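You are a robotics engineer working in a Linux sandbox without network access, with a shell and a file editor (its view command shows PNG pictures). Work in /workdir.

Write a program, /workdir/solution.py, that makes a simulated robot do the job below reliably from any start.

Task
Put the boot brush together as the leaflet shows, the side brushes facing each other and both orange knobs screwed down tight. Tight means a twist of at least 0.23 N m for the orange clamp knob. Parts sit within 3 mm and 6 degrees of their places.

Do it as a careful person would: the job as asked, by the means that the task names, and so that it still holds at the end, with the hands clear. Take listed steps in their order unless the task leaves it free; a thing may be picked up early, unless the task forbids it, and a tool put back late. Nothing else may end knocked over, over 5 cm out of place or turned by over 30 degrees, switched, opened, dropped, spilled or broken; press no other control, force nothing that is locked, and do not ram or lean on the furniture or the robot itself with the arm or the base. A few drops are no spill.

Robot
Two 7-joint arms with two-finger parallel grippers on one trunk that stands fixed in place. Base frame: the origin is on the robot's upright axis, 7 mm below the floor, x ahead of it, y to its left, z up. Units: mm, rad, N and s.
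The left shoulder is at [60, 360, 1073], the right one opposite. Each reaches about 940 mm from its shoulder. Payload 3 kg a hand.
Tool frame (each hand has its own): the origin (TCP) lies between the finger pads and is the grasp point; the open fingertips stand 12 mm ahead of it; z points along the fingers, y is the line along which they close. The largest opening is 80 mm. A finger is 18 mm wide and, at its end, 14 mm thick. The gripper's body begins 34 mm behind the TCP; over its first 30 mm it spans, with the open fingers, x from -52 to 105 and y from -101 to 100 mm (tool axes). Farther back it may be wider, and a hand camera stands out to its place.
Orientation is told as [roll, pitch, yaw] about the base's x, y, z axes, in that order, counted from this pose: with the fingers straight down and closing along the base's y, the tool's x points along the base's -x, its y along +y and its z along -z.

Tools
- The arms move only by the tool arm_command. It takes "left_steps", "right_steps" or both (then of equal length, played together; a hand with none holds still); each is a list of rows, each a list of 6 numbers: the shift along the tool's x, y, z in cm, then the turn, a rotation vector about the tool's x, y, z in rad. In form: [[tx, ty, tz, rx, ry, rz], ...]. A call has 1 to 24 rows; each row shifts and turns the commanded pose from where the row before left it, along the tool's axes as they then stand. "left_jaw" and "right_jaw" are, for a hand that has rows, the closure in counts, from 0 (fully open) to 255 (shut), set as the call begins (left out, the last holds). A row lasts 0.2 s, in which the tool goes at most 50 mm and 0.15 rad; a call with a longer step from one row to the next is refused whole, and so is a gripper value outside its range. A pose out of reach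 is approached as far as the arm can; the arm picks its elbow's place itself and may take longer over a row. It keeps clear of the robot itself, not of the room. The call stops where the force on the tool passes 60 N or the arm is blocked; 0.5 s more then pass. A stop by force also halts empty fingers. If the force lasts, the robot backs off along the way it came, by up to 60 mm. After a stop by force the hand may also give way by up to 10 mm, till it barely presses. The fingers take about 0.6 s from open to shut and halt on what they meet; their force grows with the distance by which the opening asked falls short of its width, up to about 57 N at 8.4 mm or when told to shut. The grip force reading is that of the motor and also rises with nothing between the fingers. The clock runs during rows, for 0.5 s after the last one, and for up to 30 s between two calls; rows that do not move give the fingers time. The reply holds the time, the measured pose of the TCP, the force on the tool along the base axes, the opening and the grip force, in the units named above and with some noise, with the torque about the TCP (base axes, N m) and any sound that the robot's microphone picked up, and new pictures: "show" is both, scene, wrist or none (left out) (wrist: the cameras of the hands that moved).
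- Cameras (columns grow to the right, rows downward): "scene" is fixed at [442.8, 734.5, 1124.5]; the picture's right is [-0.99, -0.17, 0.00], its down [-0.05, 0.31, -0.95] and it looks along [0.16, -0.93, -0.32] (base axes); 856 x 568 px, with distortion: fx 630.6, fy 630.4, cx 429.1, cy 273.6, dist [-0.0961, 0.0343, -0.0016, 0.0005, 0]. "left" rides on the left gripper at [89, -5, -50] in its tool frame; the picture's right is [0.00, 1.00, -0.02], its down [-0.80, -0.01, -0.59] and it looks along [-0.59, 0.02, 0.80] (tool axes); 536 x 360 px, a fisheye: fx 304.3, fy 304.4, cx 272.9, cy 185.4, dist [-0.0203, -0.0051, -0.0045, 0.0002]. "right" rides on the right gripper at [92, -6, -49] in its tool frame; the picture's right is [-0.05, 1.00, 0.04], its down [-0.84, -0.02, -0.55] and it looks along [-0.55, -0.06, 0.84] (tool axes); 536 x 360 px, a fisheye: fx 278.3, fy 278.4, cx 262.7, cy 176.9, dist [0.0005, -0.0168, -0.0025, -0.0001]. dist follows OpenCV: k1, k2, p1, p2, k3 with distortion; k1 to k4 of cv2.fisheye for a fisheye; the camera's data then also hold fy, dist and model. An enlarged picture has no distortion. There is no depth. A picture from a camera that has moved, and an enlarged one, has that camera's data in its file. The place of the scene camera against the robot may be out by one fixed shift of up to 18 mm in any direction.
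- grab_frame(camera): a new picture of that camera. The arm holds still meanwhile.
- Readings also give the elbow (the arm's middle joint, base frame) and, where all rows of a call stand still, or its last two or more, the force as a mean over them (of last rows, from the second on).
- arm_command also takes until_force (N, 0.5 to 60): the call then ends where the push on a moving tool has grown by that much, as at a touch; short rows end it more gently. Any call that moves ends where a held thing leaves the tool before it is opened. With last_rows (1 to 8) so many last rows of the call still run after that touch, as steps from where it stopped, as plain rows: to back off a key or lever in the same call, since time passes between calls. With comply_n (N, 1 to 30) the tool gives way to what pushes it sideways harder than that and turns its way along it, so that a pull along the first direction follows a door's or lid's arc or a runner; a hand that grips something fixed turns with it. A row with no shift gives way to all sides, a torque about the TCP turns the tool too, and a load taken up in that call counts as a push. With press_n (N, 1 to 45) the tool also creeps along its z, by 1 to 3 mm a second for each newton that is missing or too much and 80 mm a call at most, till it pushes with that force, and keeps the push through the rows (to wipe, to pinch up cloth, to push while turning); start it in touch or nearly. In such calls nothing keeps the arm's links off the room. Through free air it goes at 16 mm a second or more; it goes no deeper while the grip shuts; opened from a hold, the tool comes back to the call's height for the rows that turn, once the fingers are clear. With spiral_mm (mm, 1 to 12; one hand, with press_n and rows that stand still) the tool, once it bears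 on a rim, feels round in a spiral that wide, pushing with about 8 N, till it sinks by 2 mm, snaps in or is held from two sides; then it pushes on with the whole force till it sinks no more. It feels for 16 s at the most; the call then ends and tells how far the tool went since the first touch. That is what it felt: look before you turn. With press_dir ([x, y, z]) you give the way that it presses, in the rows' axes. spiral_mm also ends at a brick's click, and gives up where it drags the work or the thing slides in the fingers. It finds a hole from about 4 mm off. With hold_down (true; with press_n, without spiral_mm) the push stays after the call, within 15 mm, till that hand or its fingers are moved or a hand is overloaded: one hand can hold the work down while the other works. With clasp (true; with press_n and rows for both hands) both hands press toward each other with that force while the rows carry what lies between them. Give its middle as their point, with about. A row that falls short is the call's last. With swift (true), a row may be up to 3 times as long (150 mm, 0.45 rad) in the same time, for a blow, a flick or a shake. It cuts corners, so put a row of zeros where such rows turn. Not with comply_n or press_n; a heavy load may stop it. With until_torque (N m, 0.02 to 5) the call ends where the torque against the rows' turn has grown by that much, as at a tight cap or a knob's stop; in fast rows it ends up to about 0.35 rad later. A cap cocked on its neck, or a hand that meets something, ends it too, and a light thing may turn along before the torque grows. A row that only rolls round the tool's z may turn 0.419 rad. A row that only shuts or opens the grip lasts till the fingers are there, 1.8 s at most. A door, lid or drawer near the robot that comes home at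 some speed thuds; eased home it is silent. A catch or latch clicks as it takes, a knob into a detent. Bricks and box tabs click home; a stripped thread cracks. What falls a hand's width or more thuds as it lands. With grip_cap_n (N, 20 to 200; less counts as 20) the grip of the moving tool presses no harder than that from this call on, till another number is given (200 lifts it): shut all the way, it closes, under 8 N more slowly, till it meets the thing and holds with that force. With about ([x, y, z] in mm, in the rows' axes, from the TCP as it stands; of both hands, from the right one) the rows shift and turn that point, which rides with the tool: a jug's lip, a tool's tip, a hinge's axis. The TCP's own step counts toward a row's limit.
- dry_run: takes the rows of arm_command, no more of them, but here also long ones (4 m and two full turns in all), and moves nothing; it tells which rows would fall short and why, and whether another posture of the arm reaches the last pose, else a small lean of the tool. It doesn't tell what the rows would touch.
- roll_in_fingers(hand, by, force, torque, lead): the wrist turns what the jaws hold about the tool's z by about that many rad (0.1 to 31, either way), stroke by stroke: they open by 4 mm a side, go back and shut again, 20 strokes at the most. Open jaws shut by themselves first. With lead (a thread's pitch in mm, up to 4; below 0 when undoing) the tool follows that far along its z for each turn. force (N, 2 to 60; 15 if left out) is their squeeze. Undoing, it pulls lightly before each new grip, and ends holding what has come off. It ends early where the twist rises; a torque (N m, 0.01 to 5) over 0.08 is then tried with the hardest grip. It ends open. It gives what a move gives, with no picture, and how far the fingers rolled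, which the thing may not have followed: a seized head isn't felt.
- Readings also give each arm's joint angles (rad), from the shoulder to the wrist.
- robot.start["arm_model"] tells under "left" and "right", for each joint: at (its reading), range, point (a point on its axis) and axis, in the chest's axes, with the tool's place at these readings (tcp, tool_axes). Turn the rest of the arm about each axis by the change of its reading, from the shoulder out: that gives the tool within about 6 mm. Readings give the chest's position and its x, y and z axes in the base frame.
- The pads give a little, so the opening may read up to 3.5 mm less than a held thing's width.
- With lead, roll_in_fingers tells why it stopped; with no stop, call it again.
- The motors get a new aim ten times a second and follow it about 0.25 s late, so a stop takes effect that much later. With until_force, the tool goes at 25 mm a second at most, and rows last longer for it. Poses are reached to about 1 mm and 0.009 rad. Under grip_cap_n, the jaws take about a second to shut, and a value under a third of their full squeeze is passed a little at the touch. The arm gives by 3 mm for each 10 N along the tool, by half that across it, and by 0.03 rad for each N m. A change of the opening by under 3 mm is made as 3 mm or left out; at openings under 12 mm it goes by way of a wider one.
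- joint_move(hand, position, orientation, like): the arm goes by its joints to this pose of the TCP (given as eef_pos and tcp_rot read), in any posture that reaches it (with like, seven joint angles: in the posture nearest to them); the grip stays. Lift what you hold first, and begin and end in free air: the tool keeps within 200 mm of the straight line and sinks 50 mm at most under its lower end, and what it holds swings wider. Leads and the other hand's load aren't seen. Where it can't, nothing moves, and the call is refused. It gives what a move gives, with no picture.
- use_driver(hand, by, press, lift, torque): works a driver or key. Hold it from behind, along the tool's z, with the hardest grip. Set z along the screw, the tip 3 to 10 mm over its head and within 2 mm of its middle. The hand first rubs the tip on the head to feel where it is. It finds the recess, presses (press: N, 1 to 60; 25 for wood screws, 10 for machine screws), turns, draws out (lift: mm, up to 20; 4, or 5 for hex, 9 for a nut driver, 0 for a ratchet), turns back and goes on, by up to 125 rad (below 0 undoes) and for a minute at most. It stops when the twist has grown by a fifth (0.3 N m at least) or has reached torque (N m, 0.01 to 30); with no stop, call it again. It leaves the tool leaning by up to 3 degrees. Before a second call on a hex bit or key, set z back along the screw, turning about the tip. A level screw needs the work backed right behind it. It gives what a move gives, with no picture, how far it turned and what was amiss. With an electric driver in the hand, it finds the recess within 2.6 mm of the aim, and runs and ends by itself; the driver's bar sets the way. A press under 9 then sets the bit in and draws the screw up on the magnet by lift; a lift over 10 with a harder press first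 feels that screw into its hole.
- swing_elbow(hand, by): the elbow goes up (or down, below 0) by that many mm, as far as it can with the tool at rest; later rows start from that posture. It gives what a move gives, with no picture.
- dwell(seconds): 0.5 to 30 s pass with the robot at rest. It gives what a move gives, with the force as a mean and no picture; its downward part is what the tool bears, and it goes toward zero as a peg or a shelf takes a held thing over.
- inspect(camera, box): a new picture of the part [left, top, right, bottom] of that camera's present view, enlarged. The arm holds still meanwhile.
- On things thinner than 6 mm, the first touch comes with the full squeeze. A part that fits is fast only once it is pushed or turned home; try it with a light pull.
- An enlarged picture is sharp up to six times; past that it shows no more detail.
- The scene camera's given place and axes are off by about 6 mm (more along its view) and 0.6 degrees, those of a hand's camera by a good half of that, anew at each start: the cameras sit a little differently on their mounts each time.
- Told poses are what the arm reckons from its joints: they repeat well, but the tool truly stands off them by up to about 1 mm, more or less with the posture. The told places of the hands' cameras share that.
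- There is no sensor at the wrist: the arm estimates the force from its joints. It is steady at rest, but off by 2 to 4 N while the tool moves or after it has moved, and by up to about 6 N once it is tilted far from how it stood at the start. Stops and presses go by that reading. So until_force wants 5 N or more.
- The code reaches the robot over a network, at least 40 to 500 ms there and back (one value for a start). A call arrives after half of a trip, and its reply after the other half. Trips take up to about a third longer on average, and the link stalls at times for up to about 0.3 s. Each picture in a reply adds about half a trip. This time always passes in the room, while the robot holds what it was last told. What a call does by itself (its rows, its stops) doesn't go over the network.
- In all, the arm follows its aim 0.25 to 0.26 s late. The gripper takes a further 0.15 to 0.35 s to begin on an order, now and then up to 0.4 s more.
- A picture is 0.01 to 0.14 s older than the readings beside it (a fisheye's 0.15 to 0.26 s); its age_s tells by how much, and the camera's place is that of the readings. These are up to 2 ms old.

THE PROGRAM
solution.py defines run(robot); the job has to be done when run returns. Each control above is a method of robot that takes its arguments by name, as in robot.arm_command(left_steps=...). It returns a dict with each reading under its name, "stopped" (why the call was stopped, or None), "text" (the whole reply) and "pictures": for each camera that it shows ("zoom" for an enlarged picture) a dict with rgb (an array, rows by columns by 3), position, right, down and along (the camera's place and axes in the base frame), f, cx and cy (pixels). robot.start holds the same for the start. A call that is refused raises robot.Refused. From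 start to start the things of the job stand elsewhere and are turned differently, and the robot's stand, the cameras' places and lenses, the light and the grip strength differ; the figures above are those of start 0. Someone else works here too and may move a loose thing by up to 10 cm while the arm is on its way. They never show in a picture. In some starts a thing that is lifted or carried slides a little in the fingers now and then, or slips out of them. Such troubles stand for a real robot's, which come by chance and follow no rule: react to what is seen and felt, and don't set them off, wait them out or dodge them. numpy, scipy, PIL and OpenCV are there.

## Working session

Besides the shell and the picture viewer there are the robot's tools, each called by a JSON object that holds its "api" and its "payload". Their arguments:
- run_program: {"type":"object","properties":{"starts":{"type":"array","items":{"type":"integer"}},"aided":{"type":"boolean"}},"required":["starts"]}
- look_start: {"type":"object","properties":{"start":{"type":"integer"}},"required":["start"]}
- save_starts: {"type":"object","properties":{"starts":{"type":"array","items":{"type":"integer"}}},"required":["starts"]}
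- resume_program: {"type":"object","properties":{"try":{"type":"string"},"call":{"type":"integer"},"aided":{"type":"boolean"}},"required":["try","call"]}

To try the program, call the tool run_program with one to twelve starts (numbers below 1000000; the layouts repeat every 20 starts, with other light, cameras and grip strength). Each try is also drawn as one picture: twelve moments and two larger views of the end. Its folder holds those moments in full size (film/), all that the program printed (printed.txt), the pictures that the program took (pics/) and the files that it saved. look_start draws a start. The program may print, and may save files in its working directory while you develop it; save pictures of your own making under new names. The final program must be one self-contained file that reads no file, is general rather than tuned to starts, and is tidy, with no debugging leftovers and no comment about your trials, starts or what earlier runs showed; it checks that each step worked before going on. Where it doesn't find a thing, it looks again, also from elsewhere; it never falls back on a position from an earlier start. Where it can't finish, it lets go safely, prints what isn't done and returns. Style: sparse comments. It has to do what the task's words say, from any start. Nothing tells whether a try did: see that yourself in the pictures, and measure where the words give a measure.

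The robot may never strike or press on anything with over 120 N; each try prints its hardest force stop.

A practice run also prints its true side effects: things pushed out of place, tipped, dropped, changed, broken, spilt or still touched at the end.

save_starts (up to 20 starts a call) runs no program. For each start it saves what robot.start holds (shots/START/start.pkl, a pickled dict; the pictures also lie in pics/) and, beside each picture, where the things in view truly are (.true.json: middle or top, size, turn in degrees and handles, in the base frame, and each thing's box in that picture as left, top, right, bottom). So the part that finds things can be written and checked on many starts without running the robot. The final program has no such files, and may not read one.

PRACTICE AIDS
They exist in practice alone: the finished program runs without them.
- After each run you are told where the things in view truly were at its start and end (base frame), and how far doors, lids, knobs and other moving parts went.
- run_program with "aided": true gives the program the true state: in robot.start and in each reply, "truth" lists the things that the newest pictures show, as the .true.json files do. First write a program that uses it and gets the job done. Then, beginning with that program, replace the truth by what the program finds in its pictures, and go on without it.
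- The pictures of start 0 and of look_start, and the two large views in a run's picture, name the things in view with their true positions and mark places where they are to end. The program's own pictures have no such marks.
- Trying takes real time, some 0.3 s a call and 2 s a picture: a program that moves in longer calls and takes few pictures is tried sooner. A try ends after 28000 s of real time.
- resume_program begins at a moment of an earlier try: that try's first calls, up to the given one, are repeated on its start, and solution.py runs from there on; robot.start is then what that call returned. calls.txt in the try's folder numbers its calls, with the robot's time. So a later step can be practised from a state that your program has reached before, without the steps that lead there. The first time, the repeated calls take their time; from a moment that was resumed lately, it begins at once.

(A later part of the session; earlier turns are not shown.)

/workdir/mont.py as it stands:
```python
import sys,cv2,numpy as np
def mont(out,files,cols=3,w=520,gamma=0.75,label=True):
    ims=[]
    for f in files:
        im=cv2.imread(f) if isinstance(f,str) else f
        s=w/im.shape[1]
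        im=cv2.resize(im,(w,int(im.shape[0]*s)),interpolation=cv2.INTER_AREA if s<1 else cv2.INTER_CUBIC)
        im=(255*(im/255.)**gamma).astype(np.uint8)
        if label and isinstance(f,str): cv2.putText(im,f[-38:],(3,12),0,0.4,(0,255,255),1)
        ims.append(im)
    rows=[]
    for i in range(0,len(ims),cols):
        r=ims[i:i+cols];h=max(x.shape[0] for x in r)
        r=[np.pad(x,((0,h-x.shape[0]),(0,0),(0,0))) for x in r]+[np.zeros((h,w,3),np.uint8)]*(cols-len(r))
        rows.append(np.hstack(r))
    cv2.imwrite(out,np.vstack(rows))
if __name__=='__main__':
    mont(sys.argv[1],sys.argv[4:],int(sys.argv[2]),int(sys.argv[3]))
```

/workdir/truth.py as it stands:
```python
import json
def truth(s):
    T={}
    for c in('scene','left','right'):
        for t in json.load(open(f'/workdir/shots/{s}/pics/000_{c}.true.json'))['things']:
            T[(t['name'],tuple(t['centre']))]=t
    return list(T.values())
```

```bash
cd /workdir; cat src/e_arm.py src/f_bench.py
```

```text
# ---------------------------------------------------------------- arms

STILL = [0.0] * 6
ARM_GIVE = 0.3


def rows_through(poses):
    steps = [inverse(a) @ b for a, b in zip(poses, poses[1:])]
    return [np.r_[step[:3, 3] / 10, rotvec(step)].tolist() for step in steps]


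class Arm:
    def __init__(self, robot, side):
        self.robot, self.side = robot, side
        self.sign = 1 if side == "left" else -1
        self.shoulder = np.array([60.0, 360.0 * self.sign, 1073.0])
        self.camera_error = np.eye(4)
        self.held = None
        self.read(robot.start)
        self.aim, self.trust = self.pose, 1
        self.mount = inverse(self.pose) @ self.look().told

    def read(self, reply):
        self.pose = tool_pose(reply[f"{self.side}_eef_pos"], *reply[f"{self.side}_tcp_rot"][::-1])
        self.width = reply[f"{self.side}_grip_width"]
        self.force = np.array(reply[f"{self.side}_ft_force"])
        self.twist = -np.array(reply[f"{self.side}_ft_torque"]) @ self.pose[:3, 2]

    def look(self):
        return View(self.robot.grab_frame(camera=self.side)["pictures"][self.side], self)

    def heading(self, point):
        return np.arctan2(point[1] - self.shoulder[1], point[0] - self.shoulder[0])

    def easy_yaw(self, point):
        return self.heading(point) - self.sign * np.pi / 4

    def wrist_turn(self, pose):
        """How far the last joint stands from the middle of its range."""
        return wrap(lean_and_yaw(pose)[1] - self.easy_yaw(pose[:3, 3]))

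    def spare_reach(self, pose):
        x, y, z = apply(inverse(pose), self.shoulder)
        return 710 - np.hypot(np.hypot(x, y) - 88, z + 207)

    def reaches(self, pose):
        return (0 < self.spare_reach(pose) < 500 and self.sign * pose[1, 3] > -170
                and abs(self.wrist_turn(pose)) < 2.55)

    def path(self, start, goal, step):
        """Poses along a straight line, turning the way that the wrist allows."""
        a, b = (np.r_[p[:3, 3], lean_and_yaw(p)[0], self.easy_yaw(p[:3, 3]) + self.wrist_turn(p)]
                for p in (start, goal))
        count = int(max(norm((b - a)[:3]) / step, norm((b - a)[3:]) / 0.12)) + 2
        return [frame(c[:3], rot(c[3:6]) @ rot(UP * c[6]) @ DOWN) for c in np.linspace(a, b, count)]

    def command(self, rows, **options):
        reply = self.robot.arm_command(**{f"{self.side}_steps": rows}, **options)
        self.read(reply)
        for row in rows:
            self.aim = self.aim @ nudge(np.multiply(row, [10, 10, 10, 1, 1, 1]))
        if reply["stopped"]:
            self.aim, self.trust = self.pose, 1
        elif "press_n" in options:
            self.aim = at_height(self.aim, self.pose[2, 3] - ARM_GIVE * self.force[2])
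        return reply["stopped"]

    def move(self, goal, step=40.0, guard=None):
        """Goes straight to the goal; tells why it stopped short, if it did."""
        rows = rows_through(self.path(self.aim, goal, step)) + [STILL]
        for first in range(0, len(rows), 24):
            stopped = self.command(rows[first:first + 24], **({"until_force": guard} if guard else {}))
            if stopped:
                return stopped
        # The commanded pose is never reported, so it is averaged from the measured ones.
        self.trust = min(self.trust + 1, 4)
        error = inverse(self.aim) @ self.pose
        self.aim = self.aim @ nudge(np.r_[error[:3, 3], rotvec(error)] / self.trust)
        return None

    def go(self, goal, step=40.0, guard=None):
        stopped = self.move(goal, step, guard)
        if stopped:
            raise Failed(stopped)

    def jaw(self, width):
        self.command([STILL], **{f"{self.side}_jaw": int(np.clip(255 * (1 - width / 80), 0, 255))})

    def feel(self, seconds=1.0):
        self.read(self.robot.dwell(seconds=seconds))


# ---------------------------------------------------------------- the workplace

SURVEY = [(710, 130, 0.3), (590, 230, 0.45), (490, 420, 0.4)]
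SURVEY_HEIGHT = 1070.0
LEVEL_SPREAD = {"tread brush": (7, 7, 0, 0, 0, 0.1), "riser": (7, 7, 0, 0, 0, 0.4),
                "side brush": (7, 7, 0, 0, 0, 0.1), "knob": (7, 7, 0, 0, 0, 0.4)}


class Seat:
    def __init__(self, kind, place, yaws):
        self.kind, self.place, self.yaws, self.filled = kind, np.array(place, float), yaws, False

    def parts(self, base):
        """The part in this seat, in each way round that fits."""
        return [Part(self.kind, base.pose @ flat(*self.place * base.scale, yaw), base.scale) for yaw in self.yaws]

    def nearest(self, base, pose):
        return max(self.parts(base), key=lambda part: part.pose[:3, 0] @ pose[:3, 0])


def clearance(boxes, points):
    points = points[np.linalg.norm(points - boxes[0][0][:3, 3], axis=1) < 190]
    return box_distance(points, boxes).min(initial=40.0)


class Bench:
    """What is known of the table and the things on it, and how the arms get about above them."""

    def __init__(self, robot):
        self.arms = [Arm(robot, "right"), Arm(robot, "left")]
        self.base, self.room, self.loose, self.calibrated = None, None, [], False
        self.table = 740.0
        self.seats = [Seat("tread brush", (0, side * POCKET_Y, PLATE), (0, np.pi)) for side in (1, -1)]
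        for x, inward in ((POST_X, np.pi), (-POST_X, 0)):
            self.seats += [Seat("riser", (x, 0, PLATE), (0, np.pi)), Seat("side brush", (x, 0, PLATE + 43), (inward,)),
                           Seat("knob", (x, 0, PLATE + 75), np.arange(8) * np.pi / 4)]

    def open_seats(self, kind):
        return [seat for seat in self.seats if seat.kind == kind and not seat.filled]

    def parts(self, without=None):
        fitted = [seat.parts(self.base)[0] for seat in self.seats if seat.filled]
        return [part for part in (self.base, *fitted, *self.loose) if part and part is not without]

    def boxes(self, without=None):
        return [box for part in self.parts(without) for box in part.boxes()]

    def points(self, without=None):
        fixed = self.room.obstacles if self.room else np.zeros((0, 3))
        return np.concatenate([fixed] + [part.surface() for part in self.parts(without)])

    def travel(self, arm, goal):
        """Rises clear of everything, crosses over, and feels its way down to the goal."""
        def boxes(pose):
            return hand_boxes(pose, arm.width) + (arm.held.at(pose @ arm.held.pose).boxes() if arm.held else [])

        points = self.points()
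        for height in self.table + np.arange(160, 330, 40):
            up, over = (at_height(pose, max(pose[2, 3], height)) for pose in (arm.aim, goal))
            if all(clearance(boxes(pose), points) > 12 for pose in arm.path(up, over, 30)):
                break
        if up[2, 3] > arm.aim[2, 3] + 1:
            arm.go(up, 20)
        arm.go(over, 30 if arm.held else 45)
        if over[2, 3] > goal[2, 3]:
            arm.go(goal, guard=12)

    def look(self, arm):
        view = arm.look()
        bare = self.room.bare[::7] if self.room else grid((400, -300, self.table), (760, 300, self.table), 15)
        classify(view, bare, self.boxes() + (arm.held.at(view.tool @ arm.held.pose).boxes() if arm.held else []))
        return view

    def look_at(self, arm, point, turn, height=165.0):
        """A view of the point with the wrist turned so far from the middle of its range."""
        yaw = arm.easy_yaw(point) + turn
        pose = tool_pose((*point[:2], self.table + height), yaw) @ frame((40, 0, 0))
        inward = unit((arm.shoulder - pose[:3, 3]) * [1, 1, 0])
        self.travel(arm, frame(inward * max(0, 20 - arm.spare_reach(pose))) @ pose)
        return self.look(arm)

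    def survey_pose(self, arm, x, y, pitch):
        return tool_pose((x, y * arm.sign, SURVEY_HEIGHT), pitch=pitch)

    def park(self, arm):
        rest = self.survey_pose(arm, *SURVEY[-1])
        if norm((arm.pose - rest)[:3, 3]) > 60:
            self.travel(arm, rest)

    def make_way(self, arm):
        self.park(self.arms[self.arms.index(arm) - 1])

    def survey(self, shift=(0, 0)):
        """Looks over the whole table and finds everything anew."""
        views = []
        for arm in self.arms:
            self.make_way(arm)
            for x, y, pitch in SURVEY:
                self.travel(arm, self.survey_pose(arm, x + shift[0], y + shift[1], pitch))
                if arm.width < 75:
                    arm.jaw(80)
                views.append(self.look(arm))
            self.park(arm)
        self.loose = []
        self.find_base(views)
        self.room = Room(views, self.table, self.parts())
        plan = Plan(views)
        for kind in LEVEL_SPREAD:
            for seat in self.open_seats(kind):
                seat.filled = self.sits(seat, views)
            self.find_upright(kind, plan)
        self.room = Room(views, self.table, self.parts())

    def find_base(self, views):
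        def rough(some):
            for _, guess in Plan(some).candidates(Part("base", np.eye(4), 0.96), self.table, True)[:2]:
                fit = Fit(guess, some, (10, 10, 16, 0, 0, 0.09, 0.05))
                if fit.support > 0.6:
                    return fit
            raise Failed("the base is not in sight")

        if self.calibrated:
            if not self.track_base(views, 12):
                self.refind_base(views)
            return
        for arm in self.arms:
            arm.camera_error = np.eye(4)
        fits = [rough([view for view in views if view.arm is arm]) for arm in self.arms]
        if fits[0].part.pose[:3, 0] @ fits[1].part.pose[:3, 0] < 0:
            fits[1] = Fit(fits[1].part.at(fits[1].part.pose @ flat(0, 0, 0, np.pi)), fits[1].views, (1, 1, 1, 0, 0, 0.01))
        self.base = calibrate(fits[0].part, fits[0].outlines + fits[1].outlines, views)
        self.table = self.base.pose[2, 3]
        close = []
        for arm in self.arms[::-1]:
            self.make_way(arm)
            close += [self.look_at(arm, self.base.centre, turn * arm.sign) for turn in (-2.1, 0, 2.1)]
        fits = [Fit(self.base, [view], (10, 10, 10, 0.01, 0.01, 0.025)) for view in views + close]
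        self.base = calibrate(self.base, [o for fit in fits if fit.support > 0.6 for o in fit.outlines], views + close)
        self.table = self.base.pose[2, 3]
        if sum(Fit(self.base, [view], (0.5, 0.5, 0, 0, 0, 0)).support < 0.5 for view in close) > 1:
            raise Failed("the views of the base disagree")
        self.calibrated = True

    def track_base(self, views, reach=5.0, boxes=()):
        """Updates the base's place if the views show it about where it was."""
        others = [*self.boxes(self.base), *boxes]
        fit = refit(self.base, views, (1.5, 1.5, 0, 0, 0, 0.01), (reach, reach, 0, 0, 0, reach / 120), others)
        if fit.support > 0.6 and fit.visible > 40:
            self.base = fit.part
        return fit.support > 0.6 or fit.visible < 25

    def sits(self, seat, views):
        """Whether the views show a part in the seat."""
        seated = seat.parts(self.base)[0]
        fit = Fit(seated, views, (4, 4, 4, 0, 0, 0.4 if seat.kind == "knob" else 0.12), self.boxes(self.base))
        return fit.support > 0.55 and norm(fit.part.centre - seated.centre) < 3

    def refind_base(self, views):
        before = self.base
        for _, guess in Plan(views).candidates(before, self.table, True, 0.1):
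            turn = wrap(yaw_of(guess.pose) - yaw_of(before.pose), np.pi)
            self.base = before.at(flat(*guess.pose[:2, 3], self.table, yaw_of(before.pose) + turn))
            if self.track_base(views, 20) and self.track_base(views):
                return
        self.base = before
        raise Failed("the base is not in sight")

    def find_upright(self, kind, plan):
        allowed = ndimage.binary_dilation(self.room.top, iterations=3)
        guesses = plan.candidates(Part(kind, np.eye(4), self.base.scale), self.table, allowed)
        fits = [(score, Fit(guess, plan.views, LEVEL_SPREAD[kind], self.boxes())) for score, guess in guesses]
        fits.sort(key=lambda item: -item[0] - item[1].support)
        found = [fit.part for score, fit in fits if fit.support > 0.65 and score + fit.support > 1.25]
        self.loose += found[:len(self.open_seats(kind))]
```

```bash
cd /workdir; cat src/g_plan.py src/h_job.py
```

```text
# ---------------------------------------------------------------- choosing grasps

# Height of the grasp point on each upright part, and the height of its foot when it first meets its seat.
GRIP_HEIGHT = {"tread brush": 21.5, "riser": 37.0, "side brush": 20.0, "knob": 16.0}
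ENTRY = {"tread brush": RIM, "riser": STUD, "side brush": STUD, "knob": STUD}
PALM = 31.0


class Grasp:
    def __init__(self, arm, part, pose, roll, width, cost):
        self.arm, self.part, self.width, self.cost = arm, part, width, cost
        self.grip = inverse(pose) @ part.pose
        self.pose = pose @ nudge([0, 0, 0, roll, 0, 0])
        self.opening = min(80.0, width + 7 + 50 * abs(roll))

    @property
    def square(self):
        return self.grip[2, 2] < -0.995


def lowest_on(seated, grip, table):
    """The tool's pose when it has put the part into its seat as far as the posts let it."""
    pose = seated.pose @ inverse(grip)
    if seated.kind == "riser":
        return at_height(pose, max(pose[2, 3], table + STUD * seated.scale - PALM + 25 * norm(pose[:2, 2])))
    return pose


class Planner:
    def __init__(self, bench):
        self.bench, self.mishaps = bench, []

    def grasps(self, part, plain=False):
        """Ways to take the part that are in reach and touch nothing else, best first."""
        points, corners = self.bench.points(part), np.concatenate(part.corners()) - part.centre
        points = points[np.linalg.norm(points - part.centre, axis=1) < 240]
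        centre = (*part.centre[:2], part.pose[2, 3] + GRIP_HEIGHT[part.kind] * part.scale)
        turns = np.arange(0.5, 8) * np.pi / 4 if part.kind == "knob" else np.arange(4) * np.pi / 2
        found = []
        for turn in turns:
            middle = tool_pose(centre, yaw_of(part.pose) + turn)
            length, width = np.ptp(corners @ middle[:3, :2], axis=0) + part.solids[0].bevel
            if width > 70:
                continue
            shifts = [s for s in (0, 15, -15, 30, -30, 45, -45) if abs(s) < max(1, length / 2 - 15)]
            variants = list(itertools.product(shifts, (0, 0.25, -0.25, 0.5, -0.5), (0, 0.15, -0.15)))
            for shift, pitch, roll in variants[:1] if plain else variants:
                pose = middle @ nudge([shift, 0, 0, 0, pitch, 0])
                pose = at_height(pose, max(pose[2, 3], self.bench.table + 14.5 + 6 * abs(pitch) + 45 * abs(roll)))
                cost = 0.2 * abs(shift) - 0.08 * shift + 16 * abs(pitch) + 60 * abs(roll)
                options = [Grasp(arm, part, pose, roll, width, cost) for arm in self.bench.arms]
                found += [g for g in options if g.arm.reaches(g.pose) and self.rate(g, points)]
        return sorted(found, key=lambda grasp: grasp.cost)

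    def rate(self, grasp, points):
        arm, pose = grasp.arm, grasp.pose
        room = clearance(hand_boxes(pose, grasp.opening), points)
        grasp.opening = min(80.0, grasp.opening + np.clip(room, 0, 12))
        way = inverse(arm.pose) @ pose
        grasp.cost += (max(0, 12 - room) + 0.2 * max(0, 15 - arm.spare_reach(pose)) - arm.sign * pose[1, 3] / 100
                       + min(3, norm(way[:2, 3]) / 20) + norm(rotvec(way)))
        grasp.cost += 8 * sum(arm is old.arm and norm((pose - old.pose) * [60, 60, 60, 1]) < 14 for old in self.mishaps)
        return room > 1

    def direct(self, grasps, seats):
        """The best grasp from which the part can go straight into one of the seats."""
        best, least = None, np.inf
        for grasp in grasps:
            if not grasp.square or grasp.cost >= least:
                continue
            points = self.bench.points(grasp.part)
            for seat in seats:
                for seated in seat.parts(self.bench.base):
                    pose = lowest_on(seated, grasp.grip, self.bench.table)
                    if not grasp.arm.reaches(pose):
                        continue
                    room = clearance(hand_boxes(pose, grasp.width + 5), points)
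                    cost = grasp.cost + max(0, 3 - room) + 0.2 * max(0, 25 - grasp.arm.spare_reach(pose))
                    if seat.kind == "knob":
                        cost += 2.6 - grasp.arm.wrist_turn(pose)
                    if room > -1 and cost < least:
                        best, least = (grasp, seat, seated), cost
        return best

    def free_places(self, part, turns):
        """Bare places on the table for the part, nearest first."""
        inner = ndimage.binary_erosion(self.bench.room.top, iterations=4)
        points = self.bench.points(part)
        spots = grid((400, -360), (760, 360), 24)
        for spot in spots[np.argsort(np.linalg.norm(spots - part.centre[:2], axis=1))]:
            for turn in turns:
                moved = part.at(flat(0, 0, 0, turn) @ part.pose).resting(*spot, self.bench.table)
                if inner[cell_of(np.concatenate(moved.corners()))].all() and clearance(moved.boxes(), points) > 24:
                    yield moved

    def can_set_down(self, grasp, moved):
        pose = moved.pose @ inverse(grasp.grip)
        return (grasp.arm.reaches(pose)
                and clearance(hand_boxes(pose, grasp.width + 16), self.bench.points(grasp.part)) > 8)

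    def relay(self, part, grasps, seats):
        """A grasp and a place on the table from where the part can go on to a seat."""
        chosen = [g for arm in self.bench.arms for g in [g for g in grasps if g.arm is arm][:4]]
        if not chosen:
            return None
        for moved in self.free_places(part, np.array([0, 1, -1, 2, -2, 4]) * np.pi / 4):
            grasp = min((g for g in chosen if self.can_set_down(g, moved)), key=lambda g: g.cost, default=None)
            if grasp and (not seats or self.direct(self.grasps(moved, plain=True), seats)):
                return grasp, None, moved
        return None

    def next_move(self, parts, seats):
        """A grasp, the seat that it serves (or None) and the part where it is to be put."""
        grasps = {part: self.grasps(part) for part in parts}
        easy = [grasp for ways in grasps.values() for grasp in ways if grasp.cost < ways[0].cost + 8]
        move = self.direct(sorted(easy, key=lambda grasp: grasp.cost), seats)
        for part in parts:
            move = move or self.relay(part, grasps[part], seats) or self.direct(grasps[part], seats)
        for part in parts:
            for other in sorted(self.bench.loose, key=lambda p: clearance(part.boxes(), p.surface()))[1:3]:
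                move = move or self.relay(other, self.grasps(other), [])
        if not move:
            raise Failed(f"no way to take the {parts[0].kind}")
        return move

    def post_reach(self, base):
        """Spare reach of the better arm at the worse post."""
        tips = apply(base.pose, np.array([[POST_X, 0, STUD], [-POST_X, 0, STUD]]) * base.scale)
        return min(max((arm.spare_reach(tool_pose(tip)) for arm in self.bench.arms if arm.sign * tip[1] > -150))
                   for tip in tips)

    def base_move(self):
        """A grasp on a post and the shortest slide of the base that brings both posts within reach."""
        base = self.bench.base
        points, moves = np.concatenate([self.bench.room.obstacles] + [p.surface() for p in self.bench.loose]), []
        for shift in sorted(grid((-44, -44, 0), (44, 44, 0), 4), key=norm):
            moved = base.at(frame(shift) @ base.pose)
            if norm(shift) < 45 and self.post_reach(moved) > 4 and clearance(moved.boxes(), points) > 4:
                moves.append(moved)
        if not moves:
            raise Failed("a post is out of reach")
        moved = max(moves, key=lambda move: min(self.post_reach(move), 14))
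        for x, quarter, arm in itertools.product((POST_X, -POST_X), (0, 2, 1, 3), self.bench.arms):
            pose = base.pose @ tool_pose(np.array([x, 0, SHOULDER - 10]) * base.scale, quarter * np.pi / 2)
            grasp = Grasp(arm, base, pose, 0, 13 * base.scale, 0)
            if arm.reaches(pose) and self.rate(grasp, points) and self.can_set_down(grasp, moved):
                return grasp, moved
        raise Failed("a post is out of reach")


# ---------------------------------------------------------------- the job

ORDER = ("tread brush", "riser", "side brush", "knob")
THREAD_PITCH = 1.25
WRIST_GIVE = 0.03
TIGHT = 0.45


class Job:
    def __init__(self, robot):
        self.bench = Bench(robot)
        self.planner = Planner(self.bench)
        self.grasp = None

    def undone(self):
        return [seat.kind for kind in ORDER for seat in self.bench.open_seats(kind)]

    def work(self):
        bench, surveyed, setbacks = self.bench, False, 0
        for _ in range(60):
            try:
                if not surveyed:
                    self.let_go()
                    bench.survey(np.random.default_rng(setbacks).uniform(-40, 20, 2) * (setbacks > 0))
                    surveyed = True
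                if not self.undone():
                    return
                self.step(self.undone()[0])
            except Failed as setback:
                print(f"Looking again: {setback}")
                self.planner.mishaps += [self.grasp] if self.grasp else []
                self.grasp, surveyed, setbacks = None, False, setbacks + 1
                if setbacks > 5:
                    return

    def step(self, kind):
        bench = self.bench
        if kind != ORDER[0] and self.planner.post_reach(bench.base) < 4:
            self.slide_base(*self.planner.base_move())
            return
        parts = [part for part in bench.loose if part.kind == kind]
        if not parts:
            raise Failed(f"no {kind} in sight")
        grasp, seat, target = self.approach(parts, bench.open_seats(kind))
        self.take(grasp)
        bench.loose.remove(grasp.part)
        if seat:
            self.fit(grasp.arm, seat, target)
        else:
            self.set_down(grasp.arm, target)

    def approach(self, parts, seats):
        """Hovers over the next part to take, and plans again from a close look at it."""
        bench = self.bench
        grasp = self.planner.next_move(parts, seats)[0]
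        for _ in range(4):
            self.grasp, arm, part = grasp, grasp.arm, grasp.part
            bench.make_way(arm)
            arm.jaw(grasp.opening)
            bench.travel(arm, at_height(grasp.pose, max(bench.table + 80, grasp.pose[2, 3] + 45)))
            fit = Fit(part, [arm.look()], LEVEL_SPREAD[part.kind], bench.boxes(part))
            if fit.support < 0.6:
                raise Failed(f"the {part.kind} is not where it was")
            part.pose = fit.part.pose
            grasp, seat, target = self.planner.next_move([part] if part in parts else parts, seats)
            way = inverse(arm.pose) @ at_height(grasp.pose, arm.pose[2, 3])
            if grasp.arm is arm and grasp.part is part and norm(way[:3, 3]) < 20 and norm(rotvec(way)) < 0.5:
                return grasp, seat, target
        raise Failed(f"no steady view of the {parts[0].kind}")

    def take(self, grasp):
        self.grasp, arm = grasp, grasp.arm
        arm.jaw(grasp.opening)
        arm.go(at_height(grasp.pose, arm.aim[2, 3]), guard=12)
        arm.go(grasp.pose, guard=10)
        short = (inverse(arm.pose) @ grasp.pose)[:3, 3] * [1, 0, 1]
        arm.jaw(0)
        if abs(arm.width - grasp.width) > 3.5:
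            raise Failed(f"the fingers did not close on the {grasp.part.kind}")
        arm.held = grasp.part.at(frame(short) @ grasp.grip)

    def release(self, arm):
        """Opens as far as there is room and backs away upward."""
        room = clearance(hand_boxes(arm.pose, arm.width + 5)[:6], self.bench.points())
        arm.jaw(arm.width + 5 + np.clip(2 * room - 2, 0, 11))
        arm.held = None
        arm.go(raised(arm.aim, 30), 8)
        arm.go(at_height(arm.aim, max(arm.aim[2, 3], self.bench.table + 160)), 25)

    def set_down(self, arm, target):
        goal = target.pose @ inverse(arm.held.pose)
        self.bench.travel(arm, raised(goal, 40))
        arm.move(raised(goal, 8), guard=8) or arm.move(raised(goal, -1.5), 1.5, guard=6)
        self.release(arm)
        self.bench.loose.append(target)

    def slide_base(self, grasp, moved):
        bench, arm = self.bench, grasp.arm
        bench.make_way(arm)
        arm.jaw(grasp.opening)
        bench.travel(arm, raised(grasp.pose, 60))
        if not bench.track_base([arm.look()]):
            raise Failed("the base is not where it was")
        grasp.pose = bench.base.pose @ inverse(grasp.grip)
        self.take(grasp)
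        arm.held = None
        arm.go(moved.pose @ inverse(grasp.grip), guard=25)
        bench.base = moved
        arm.jaw(30)
        self.release(arm)
        if not bench.track_base([bench.look_at(arm, moved.centre, 0)], 12):
            raise Failed("the base did not follow")

    def let_go(self):
        """Frees the hands, laying down what they hold."""
        for arm in self.bench.arms:
            if arm.held and arm.width > 8:
                try:
                    self.lay_aside(arm)
                except Failed as setback:
                    print(f"Letting go where it is: {setback}")
            if arm.held or arm.pose[2, 3] < self.bench.table + 150:
                self.release(arm)

    def lay_aside(self, arm):
        part = arm.held.at(arm.pose @ arm.held.pose)
        grasp = Grasp(arm, part, arm.pose, 0, arm.width, 0)
        for target in self.planner.free_places(part, (0, 0.8, -0.8)):
            if self.planner.can_set_down(grasp, target):
                return self.set_down(arm, target)
        raise Failed("no free place on the table")

    def check_hold(self, arm, view):
        """Measures how the part sits in the fingers."""
        part, axes = arm.held.at(view.tool @ arm.held.pose), view.tool[:3, :3]
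        if arm.width < 8:
            raise Failed(f"the {part.kind} slipped out")
        fit = refit(part, [view], (2, 1, 0, 0, 0, 0), (10, 1, 10, 0, 0.25, 0), axes=axes)
        if fit.visible and fit.support < 0.5:
            raise Failed(f"the {part.kind} has shifted in the fingers")
        arm.held = part.at(inverse(view.tool) @ fit.part.pose)
        return fit.part

    def line_up(self, arm, seat, target):
        """Holds the part just over its seat, going by views that show both."""
        bench = self.bench
        foot = bench.table + ENTRY[seat.kind] * target.scale + 18
        bench.travel(arm, at_height(target.pose, foot) @ inverse(arm.held.pose))
        for _ in range(4):
            view = arm.look()
            if not bench.track_base([view], boxes=self.check_hold(arm, view).boxes(2)):
                raise Failed("the base is not where it was")
            target = seat.nearest(bench.base, target.pose)
            goal = at_height(target.pose, foot) @ inverse(arm.held.pose)
            error = norm((goal - arm.pose)[:2, 3])
            arm.go(goal, guard=12)
            if error < 2:
                break
        return target

    def fit(self, arm, seat, target):
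        bench = self.bench
        for _ in range(3):
            target = self.line_up(arm, seat, target)
            hover = arm.aim
            if self.start_knob(arm, target) if seat.kind == "knob" else self.insert(arm, target):
                break
            arm.go(at_height(arm.aim, hover[2, 3]), 5)
        else:
            raise Failed(f"the {seat.kind} did not go into its seat")
        if seat.kind == "knob":
            self.screw_down(arm, target)
        self.release(arm)
        self.check_seat(arm, seat)

    def feel_in(self, arm, radius):
        arm.command([STILL] * 5, press_n=9, spiral_mm=radius, press_dir=(-arm.aim[2, :3]).tolist())

    def insert(self, arm, target):
        depth = lowest_on(target, arm.held.pose, self.bench.table)[2, 3]
        beyond = 0 if target.kind == "riser" else 2.5
        for radius in (2, 3, 4, None):
            arm.move(at_height(arm.aim, depth - beyond), 2, guard=7)
            if arm.pose[2, 3] < depth + (1.8 if target.kind == "tread brush" else 6):
                return True
            if radius:
                self.feel_in(arm, radius)
        return False

    def start_knob(self, arm, target):
        """Sets the knob on its stud; it sinks by about 3 mm when the stud enters it."""
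        tip = (at_height(target.pose, self.bench.table + STUD * target.scale) @ inverse(arm.held.pose))[2, 3]
        arm.move(at_height(arm.aim, tip + 5), guard=7)
        for radius in (3, 4, None):
            if not arm.move(at_height(arm.aim, tip - 9), 1, guard=6):
                return False
            if arm.pose[2, 3] < tip - 1.8:
                return True
            if radius:
                self.feel_in(arm, radius)
        return False

    def turn(self, arm, angle, step, **options):
        """Rolls the wrist the tightening way; gives how far it got and whether it was stopped."""
        count = int(np.ceil(abs(angle) / step))
        before = arm.wrist_turn(arm.pose)
        stopped = arm.command([[0, 0, 0, 0, 0, angle / count]] * count, **options)
        return before - arm.wrist_turn(arm.pose), stopped

    def regrip(self, arm, foot):
        """Lets go of the knob, winds the wrist back by whole flats and takes it again."""
        width = arm.width
        arm.go(at_height(arm.aim, arm.pose[2, 3]), 2)
        arm.jaw(width + 14)
        axis = apply(arm.aim, arm.held.centre)
        arm.go(tool_pose((*axis[:2], foot + 18.5), lean_and_yaw(arm.aim)[1]), 3)
        flats = int((2.55 - arm.wrist_turn(arm.pose)) / (np.pi / 4))
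        if flats:
            self.turn(arm, -flats * np.pi / 4, 0.4)
        arm.held = arm.held.at(frame((0, 0, 18.5), DOWN))
        arm.jaw(0)
        if abs(arm.width - width) > 3.5:
            raise Failed("the knob came off its stud")

    def screw_down(self, arm, target):
        foot = self.bench.table + (STUD - 3) * target.scale
        for _ in range(40):
            room = arm.wrist_turn(arm.pose) + 2.55
            if room < 0.8:
                self.regrip(arm, max(foot, target.pose[2, 3]))
                continue
            step = 0.4 if foot > target.pose[2, 3] + 2.5 else 0.12
            turned, stiff = self.turn(arm, min(room, 23.9 * step), step, press_n=6, until_torque=0.35)
            foot -= turned * THREAD_PITCH / (2 * np.pi)
            if foot < target.pose[2, 3] - 3:
                break
            if stiff and foot < target.pose[2, 3] + 2.5:
                self.regrip(arm, max(foot, target.pose[2, 3]))
                if self.tighten(arm):
                    return
        raise Failed("the knob did not get tight")

    def tighten(self, arm):
        """Turns on in small steps while pressing the base down; the wrist's give backs the noisy torque reading."""
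        lag, twists = -0.003, []
        for count in range(1, 9):
            lag += 0.1 - self.turn(arm, 0.1, 0.05, press_n=14)[0]
            twists.append(0.7 * lag / WRIST_GIVE + 0.3 * arm.twist)
            tight = count >= 3 and np.mean(twists[-3:]) > TIGHT
            if tight or count >= 3 and np.mean(twists[-3:]) < 0.15:
                break
        arm.go(at_height(arm.aim, arm.pose[2, 3]), 2)
        return tight

    def check_seat(self, arm, seat):
        bench = self.bench
        views = [arm.look(), bench.look_at(arm, bench.base.centre, np.clip(arm.wrist_turn(arm.pose), -1.5, 1.5))]
        if not bench.track_base(views, 15, seat.parts(bench.base)[0].boxes(2)):
            raise Failed("the base is not where it was")
        if not bench.sits(seat, views):
            raise Failed(f"the {seat.kind} does not sit right")
        seat.filled = True

    def withdraw(self):
        self.let_go()
        for arm in self.bench.arms:
            self.bench.park(arm)


def run(robot):
    job = Job(robot)
    job.work()
    job.withdraw()
    if job.undone():
        print("Not fitted: " + ", ".join(job.undone()))
```

```bash
cd /workdir; cat dev.py e8.py; cat fl.sh lg.sh; cat t6.py; ls runs; ls runs/*020* | head -20
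```

```text
import time as _time, pickle as _pickle, traceback as _tb, sys as _sys
np.set_printoptions(suppress=True, linewidth=250, legacy="1.25")
_run = run
def run(robot):
    f = open('log.txt', 'w'); S = {'t': 0, 'n': 0, 'truth': {}}; fits = []
    def log(*a): print('%d|%.0f' % (S['n'], S['t']), *a, file=f, flush=True)
    def ps(p): return '%s y%.1f t%.1f' % (np.round(p[:3, 3], 1), np.degrees(yaw_of(p)), np.degrees(tilt_of(p)))
    class Proxy:
        def __getattr__(s, k):
            v = getattr(robot, k)
            if k in ('start', 'Refused'): return v
            def call(**kw):
                r = v(**kw); S['n'] += 1; S['t'] = r.get('time_s', S['t'])
                if 'truth' in r and k == 'grab_frame': S['truth'] = r['truth']
                if k == 'grab_frame':
                    for p in r['pictures'].values(): p['call'] = S['n']
                if k == 'arm_command':
                    sd = 'left' if 'left_steps' in kw else 'right'
                    o = {a: b for a, b in kw.items() if 'steps' not in a and a != 'press_dir'}
                    extra = [l for l in r['text'].split('\n') if not l.startswith(('left', 'right', 'chest', 'time', 'stopped'))]
                    log('   cmd', sd[0], len(kw[sd + '_steps']), o or '', r[sd + '_eef_pos'], r[sd + '_tcp_rot'], 'F', r[sd + '_ft_force'], 'Tz', r[sd + '_ft_torque'][2], 'w', r[sd + '_grip_width'], (r['stopped'] or '')[:110], extra or '')
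                return r
            return call
    def wrapm(cls, name, show=lambda r: ''):
        g = getattr(cls, name)
        def w(self, *a, **k):
            log('>', name, *[x.side if isinstance(x, Arm) else x.kind if isinstance(x, Seat) else x.kind + ps(x.pose) if isinstance(x, Part) else x if isinstance(x, str) else '' for x in a]); t = _time.time()
            try: r = g(self, *a, **k)
            except Failed as e: log('! FAILED', name, e); raise
            if show(r) or _time.time() - t > 1e9: log('<', name, show(r))
            return r
        setattr(cls, name, w)
    for n, v in list(vars(Job).items()):
        if callable(v) and n not in ('__init__', 'undone', 'turn', 'work'): wrapm(Job, n, lambda r: str(r) if isinstance(r, (bool, np.bool_)) else '')
    wrapm(Bench, 'survey')
    wrapm(Planner, 'next_move', lambda m: '%s cost %.1f open %.0f at %s lean %s -> %s %s' % (m[0].arm.side, m[0].cost, m[0].opening, np.round(m[0].pose[:3, 3]), np.round(lean_and_yaw(m[0].pose)[0], 2), 'seat' if m[1] else 'RELAY', ps(m[2].pose)))
    fi = Fit.__init__; KN = {'base': 'brush base', 'tread brush': 'tread', 'riser': 'riser', 'side brush': 'side brush', 'knob': 'knob'}
    def finit(self, part, views, spread, others=(), axes=np.eye(3), **k):
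        p0 = part.pose.copy(); fi(self, part, views, spread, others, axes, **k)
        who = _sys._getframe(1)
        while who.f_code.co_name in ('refit', '<listcomp>', '<genexpr>'): who = who.f_back
        who = who.f_code.co_name
        T = [t for t in S['truth'] if KN[part.kind] in t['name']]; e = ''
        if T:
            t = min(T, key=lambda t: norm(self.part.centre - t['centre']))
            e = 'ERR %s %.1f tilt %s' % (np.round(self.part.centre - t['centre'], 1), np.degrees(wrap(yaw_of(self.part.pose) - np.radians(t['yaw']), np.pi / 4 if part.kind == 'knob' else np.pi)), t.get('tilt'))
        d = np.r_[(self.part.centre - apply(p0, (part.low + part.high) / 2)) @ axes, np.degrees(rotvec(self.part.pose @ inverse(p0)) @ axes)]
        log('  fit#%d' % len(fits), who, part.kind, 'sup %.2f n %d' % (self.support, self.visible), 'd', np.round(d, 1), ps(self.part.pose), e)
        fits.append(dict(who=who, kind=part.kind, p0=p0, pose=self.part.pose.copy(), scale=self.part.scale, spread=spread, others=list(others), axes=axes, support=self.support, truth=T,
                         views=[(v.lens['call'], v.arm.side, v.width, v.arm.camera_error, v.arm.mount) for v in views]))
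    Fit.__init__ = finit
    said = []
    import builtins
    globals()['print'] = lambda *a, **k: builtins.print(*a, **k) if k else said.append(a[0])
    try: _run(Proxy())
    except Exception: log(_tb.format_exc()); print(_tb.format_exc()[-400:])
    _pickle.dump(fits, open('fits.pkl', 'wb'))
    builtins.print(len(said), '; '.join(dict.fromkeys(x.replace('Looking again: ', '')[-60:] for x in said))[-330:])

def run(robot):
    arm = Arm(robot, 'right')
    for p in ((480, -150, 900), (650, -100, 900)):
        for h in (0, 1.57, 3.14, -1.57):
            for turn in (-1.8, 1.8):
                a = arm.heading(p) + h
                g = frame(p, rot(0.85 * np.array([np.sin(a), -np.cos(a), 0])) @ rot(UP * (arm.easy_yaw(p) + turn)) @ DOWN)
                if arm.spare_reach(g) < 0: print(p[0], h, 'skip'); continue
                s = arm.move(g); r = robot.dwell(seconds=0.5); e = inverse(g) @ arm.pose
                print(p[0], h, turn, '%.0f' % arm.spare_reach(g), s, '%.1f %.3f' % (norm(e[:3, 3]), norm(rotvec(e))), np.round(r['right_joint angles'], 1), r['right_elbow'][2])
                arm.move(tool_pose(p, arm.easy_yaw(p)))
    g = tool_pose((900, -200, 950))
    print(arm.spare_reach(g), arm.command(rows_through(arm.path(arm.aim, g, 40))), np.round(arm.pose[:3, 3]), np.round(lean_and_yaw(arm.pose)[0], 2))
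    print(arm.command(rows_through(arm.path(arm.aim, tool_pose((700, -200, 950)), 40))), np.round(arm.pose[:3, 3]))
#!/bin/bash
# fl.sh run  : list first-level failures
for d in runs/$1_start*; do echo "== ${d##*start}: $(grep -n 'FAILED' $d/log.txt | awk -F'[:|]' '$2!=p{print;p=$2}' | sed 's/! FAILED //; s/; the commanded.*//; s/stopped in row//; s/the force on the tool changed by as much as was asked/GUARD/' | cut -c1-110 | tr '\n' ';')"; done
#!/bin/bash
# lg.sh run start from to
sed -n "$3,$4p" runs/$1_start$2/log.txt | sed "s/; the commanded.*//; s/; the comm.*//; s/stopped in row/STOP/; s/the force on the tool changed by as much as was asked/GUARD/; s/(\(left\|right\) hand)://; s/'//g; s/until_//g; s/  */ /g; s/\[ /[/g; s/, / /g; s/-0\. /0 /g; s/ 0\. / 0 /g; s/ 0\. / 0 /g; s/ tilt 0//" | cut -c1-${5:-190}
from off import *
import pickle
class R:
    def __init__(s,n):s.start=pickle.load(open(f'shots/{n}/start.pkl','rb'))
    def grab_frame(s,camera):return s.start
import sys
for n in map(int,sys.argv[1:]) if sys.argv[1:] else range(20):
    t=time.time();j=Job(R(n));b=j.bench;P=true_parts(n);b.base=[p for p in P if p.kind=='base'][0];b.loose=[p for p in P if p.kind!='base'];b.table=b.base.pose[2,3]
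    d=glob.glob(f'runs/00[89]_start{n}')
    if d:
        _,arms,V=load_run(sorted(d)[-1]);V=V[:6]
        for v in V:classify(v,grid((400,-300,b.table),(760,300,b.table),15),())
        b.room=Room(V,b.table,P)
    else:
        b.room=Room.__new__(Room);b.room.obstacles=np.zeros((0,3));b.room.top=(AREA[...,0]>400)&(abs(AREA[...,1])<300)
    o=[]
    for i in range(20):
        if not j.undone():break
        k=j.undone()[0]
        try:
            if k!=ORDER[0] and j.planner.post_reach(b.base)<4:
                g,m=j.planner.base_move();o.append('BASE%s'%(m.pose-b.base.pose)[:2,3]);b.base=m;continue
            g,seat,tg=j.planner.next_move([p for p in b.loose if p.kind==k],b.open_seats(k))
        except (Failed,IndexError) as e:o.append('FAIL %s'%e);break
        b.loose.remove(g.part);l=norm(lean_and_yaw(g.pose)[0])
        o.append('%s%s%.0f%s%s'%(g.part.kind[0],g.arm.side[0].upper(),g.cost,'/%.2f'%l if l>.01 else '','' if seat else '*'))
        if seat:seat.filled=True
        else:b.loose.append(tg)
    print(n,*o,'%.0fs'%(time.time()-t))
002_start0
004_start3
005_start3
006_start3
007_start3
008_start0
008_start15
008_start5
008_start9
009_start1
009_start10
009_start12
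009_start15
009_start17
009_start18
009_start2
009_start4
009_start6
009_start7
009_start8
009_start9
010_start3
011_start3
012_start3
013_start3
014_start3
015_start3
016_start3
017_start11
017_start13
017_start3
017_start8
018_start0
018_start11
018_start13
018_start15
018_start3
018_start8
019_start15
020_start15
calls.txt
film
film.png
pics
printed.txt
solution.py
```

```bash
cd /workdir; cat runs/020_start15/printed.txt; cat runs/020_start15/calls.txt | cut -c1-260 | sed -n '20,70p'; cat off.py; cat t10.py
```

```text
480 0 -1.8 434 None 0.6 0.004 [-1.  -0.8  1.7  2.6  2.5  0.6 -0.8] 1272.9
480 0 1.8 434 None 0.1 0.004 [-0.8 -1.7  1.8  2.8  2.5  1.1 -3.6] 1019.9
480 1.57 -1.8 300 None 0.6 0.003 [-1.7 -1.   1.7  2.3  1.5  1.9 -0.1] 1245.9
480 1.57 1.8 300 None 0.4 0.002 [-1.9 -0.4  2.1  2.3  1.2  1.4 -3.6] 1344.0
480 3.14 -1.8 142 None 0.4 0.005 [-1.7 -1.2  1.8  1.7  0.7  2.   0.4] 1180.1
480 3.14 1.8 142 None 1.0 0.005 [-2.  -0.7  2.3  1.8  0.3  1.7 -2.9] 1274.9
480 -1.57 -1.8 300 None 0.8 0.005 [-1.  -1.4  1.7  2.4  0.8  1.   0.7] 1099.1
480 -1.57 1.8 300 None 0.8 0.006 [-1.2 -0.7  1.9  2.4 -0.2  0.8 -2.1] 1302.1
650 0 -1.8 267 None 0.9 0.002 [-1.8 -0.7  2.2  2.   2.4  0.3 -0.8] 1277.8
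650 0 1.8 267 None 0.4 0.264 [-1.4 -1.4  1.8  2.1  2.4  0.5 -3.6] 1103.1
650 1.57 -1.8 133 None 0.5 1.913 [-1.9 -0.7  2.2  1.9  0.9  0.8 -1.3] 1283.3
650 1.57 1.8 133 None 1.2 0.890 [-2.5 -0.5  2.9  1.9  0.6  0.7 -3.6] 1318.9
650 3.14 skip
650 3.14 skip
650 -1.57 -1.8 133 None 1.0 0.503 [-1.3 -1.6  1.8  2.   0.5  0.6  1.1] 1034.2
650 -1.57 1.8 133 None 1.1 2.080 [-1.8 -0.7  2.3  2.   0.1  0.5 -0.5] 1290.0
-61.687753811033986 None [ 655. -124.  907.] [ 0.14 -0.93  0.  ]
None [ 654. -122.  904.]
20 62.3 s arm_command
21 63.5 s dwell
22 67.7 s arm_command
23 71.9 s arm_command
24 73.0 s dwell
25 77.3 s arm_command
26 81.5 s arm_command
27 82.6 s dwell
28 86.3 s arm_command
29 90.8 s arm_command
30 91.9 s dwell
31 95.8 s arm_command
32 97.6 s arm_command
33 98.7 s dwell
34 102.1 s arm_command
35 105.4 s arm_command
36 106.5 s dwell
37 111.0 s arm_command
38 115.2 s arm_command
39 116.4 s dwell
40 120.0 s arm_command
41 120.8 s arm_command
42 122.0 s dwell
43 125.2 s arm_command
44 126.2 s arm_command
45 127.0 s arm_command
import glob,json,re,os,time
for f in sorted(glob.glob('/workdir/src/[a-z]_*.py')): exec(compile(open(f).read(),f,'exec'))
from mont import mont
from truth import truth
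np.set_printoptions(suppress=True,linewidth=200,legacy="1.25")
class FakeArm:
    def __init__(s,side): s.side=side;s.width=80;s.camera_error=np.eye(4);s.mount=None
def loadpic(f):
    c=json.load(open(f[:-4]+'.json'));c['rgb']=cv2.imread(f)[:,:,::-1].copy();return c
def load_run(d):
    import pickle
    n=int(re.search(r'start(\d+)',d).group(1))
    st=pickle.load(open(f'/workdir/shots/{n}/start.pkl','rb'))
    arms={k:FakeArm(k) for k in('left','right')};V=[]
    for f in sorted(glob.glob(d+'/pics/*t.png')):
        a=arms[f[:-4].split('_')[-1]];v=View(loadpic(f),a);v.name=f
        if a.mount is None:a.mount=inverse(tool_pose(st[a.side+'_eef_pos'],*st[a.side+'_tcp_rot'][::-1]))@v.told
        V.append(v)
    return n,arms,V
KN={'boot brush base':'base','flat tread brush':'tread brush','black riser':'riser','dark side brush':'side brush','orange clamp knob':'knob'}
def true_parts(n):
    T=truth(n%20);s=[t for t in T if t['name']=='boot brush base'][0]['size'][0]/240;o=[]
    for t in T:
        if t['name'] in KN:
            k=KN[t['name']];p=flat(*t['centre'][:2],t['foot_top_z'][0],np.radians(t['yaw']))
            if k=='side brush':p=p@flat(-13*s,0,0)
            o.append(Part(k,p,s))
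    return o
def draw(view,parts,others=(),z=2):
    im=cv2.resize(view.rgb.astype(np.uint8)[:,:,::-1],None,fx=z,fy=z,interpolation=cv2.INTER_CUBIC)
    for p in parts:
        o=Outline(p,view,.5,others)
        if not len(o.points):continue
        o.lock();ag=o.agreement(p.pose,p.scale,view.camera)
        for u,a in zip(o.pixels,ag):cv2.circle(im,tuple(np.rint((u+.5)*z-.5).astype(int)),z-0,(0,255,255) if a else (0,0,255),-1)
    return im
import pickle,functools
@functools.lru_cache(None)
def fits_of(d):return pickle.load(open(d+'/fits.pkl','rb'))
def views_of(d,f):
    V=[]
    for call,side,w,E,M in f['views']:
        a=FakeArm(side);a.width,a.camera_error,a.mount=w,E,M
        V.append(View(loadpic(picmap(d)[call]),a))
    return V
def showfits(items,out='tmp/a.png',cols=3,w=620,k=-1):
    ims=[]
    for d,i in items:
        f=fits_of(d)[i];im=draw(views_of(d,f)[k],[Part(f['kind'],f['pose'],f['scale'])],f['others'])
        cv2.putText(im,'%s #%d %.2f'%(d[-8:],i,f['support']),(5,25),0,.9,(255,255,0),2);ims.append(im)
    mont(out,ims,cols,w)
@functools.lru_cache(None)
def picmap(d):
    C=[int(l.split()[0]) for l in open(d+'/calls.txt') if 'grab_frame' in l]
    P=sorted((f for f in glob.glob(d+'/pics/*.png') if '/000_' not in f),key=lambda f:int(os.path.basename(f).split('_')[0]))
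    return dict(zip(C[len(C)-len(P):],P))
from off import *
import sys
# general search on survey views of a run, leaving out one known part at a time
d=sys.argv[1];n=int(d.split('start')[1]);FF=fits_of(d)
f=[f for f in FF if f['who']=='find_upright'][0];V=views_of(d,f);P=true_parts(n);base=[p for p in P if p.kind=='base'][0];table=base.pose[2,3]
for v in V:classify(v,grid((400,-300,table),(760,300,table),15),())
room=Room(V,table,P)
for p in P:
    if p is base:continue
    K=[q for q in P if q is not p];B=[b for q in K for b in q.boxes()]
    t=time.time();S=Search(p,V,K,table);R=[S.refine(s) for s in S.spots(AREA[::2,::2][room.top[::2,::2]])]
    R=[(m,best_fit(q,V,(7,7,7,.25,.25,.25),B)) for m,q in R];R.sort(key=lambda r:-r[0]-r[1].support);q=R[0][1].part
    print(p.kind,*['%.2f/%.2f'%(r[0],r[1].support) for r in R],np.round(q.centre-p.centre),np.round(q.pose[2,:3],2),'%.0f'%np.degrees(wrap(yaw_of(q.pose)-yaw_of(p.pose),np.pi)),'%.0fs'%(time.time()-t),np.round(R[1][1].part.centre))
```

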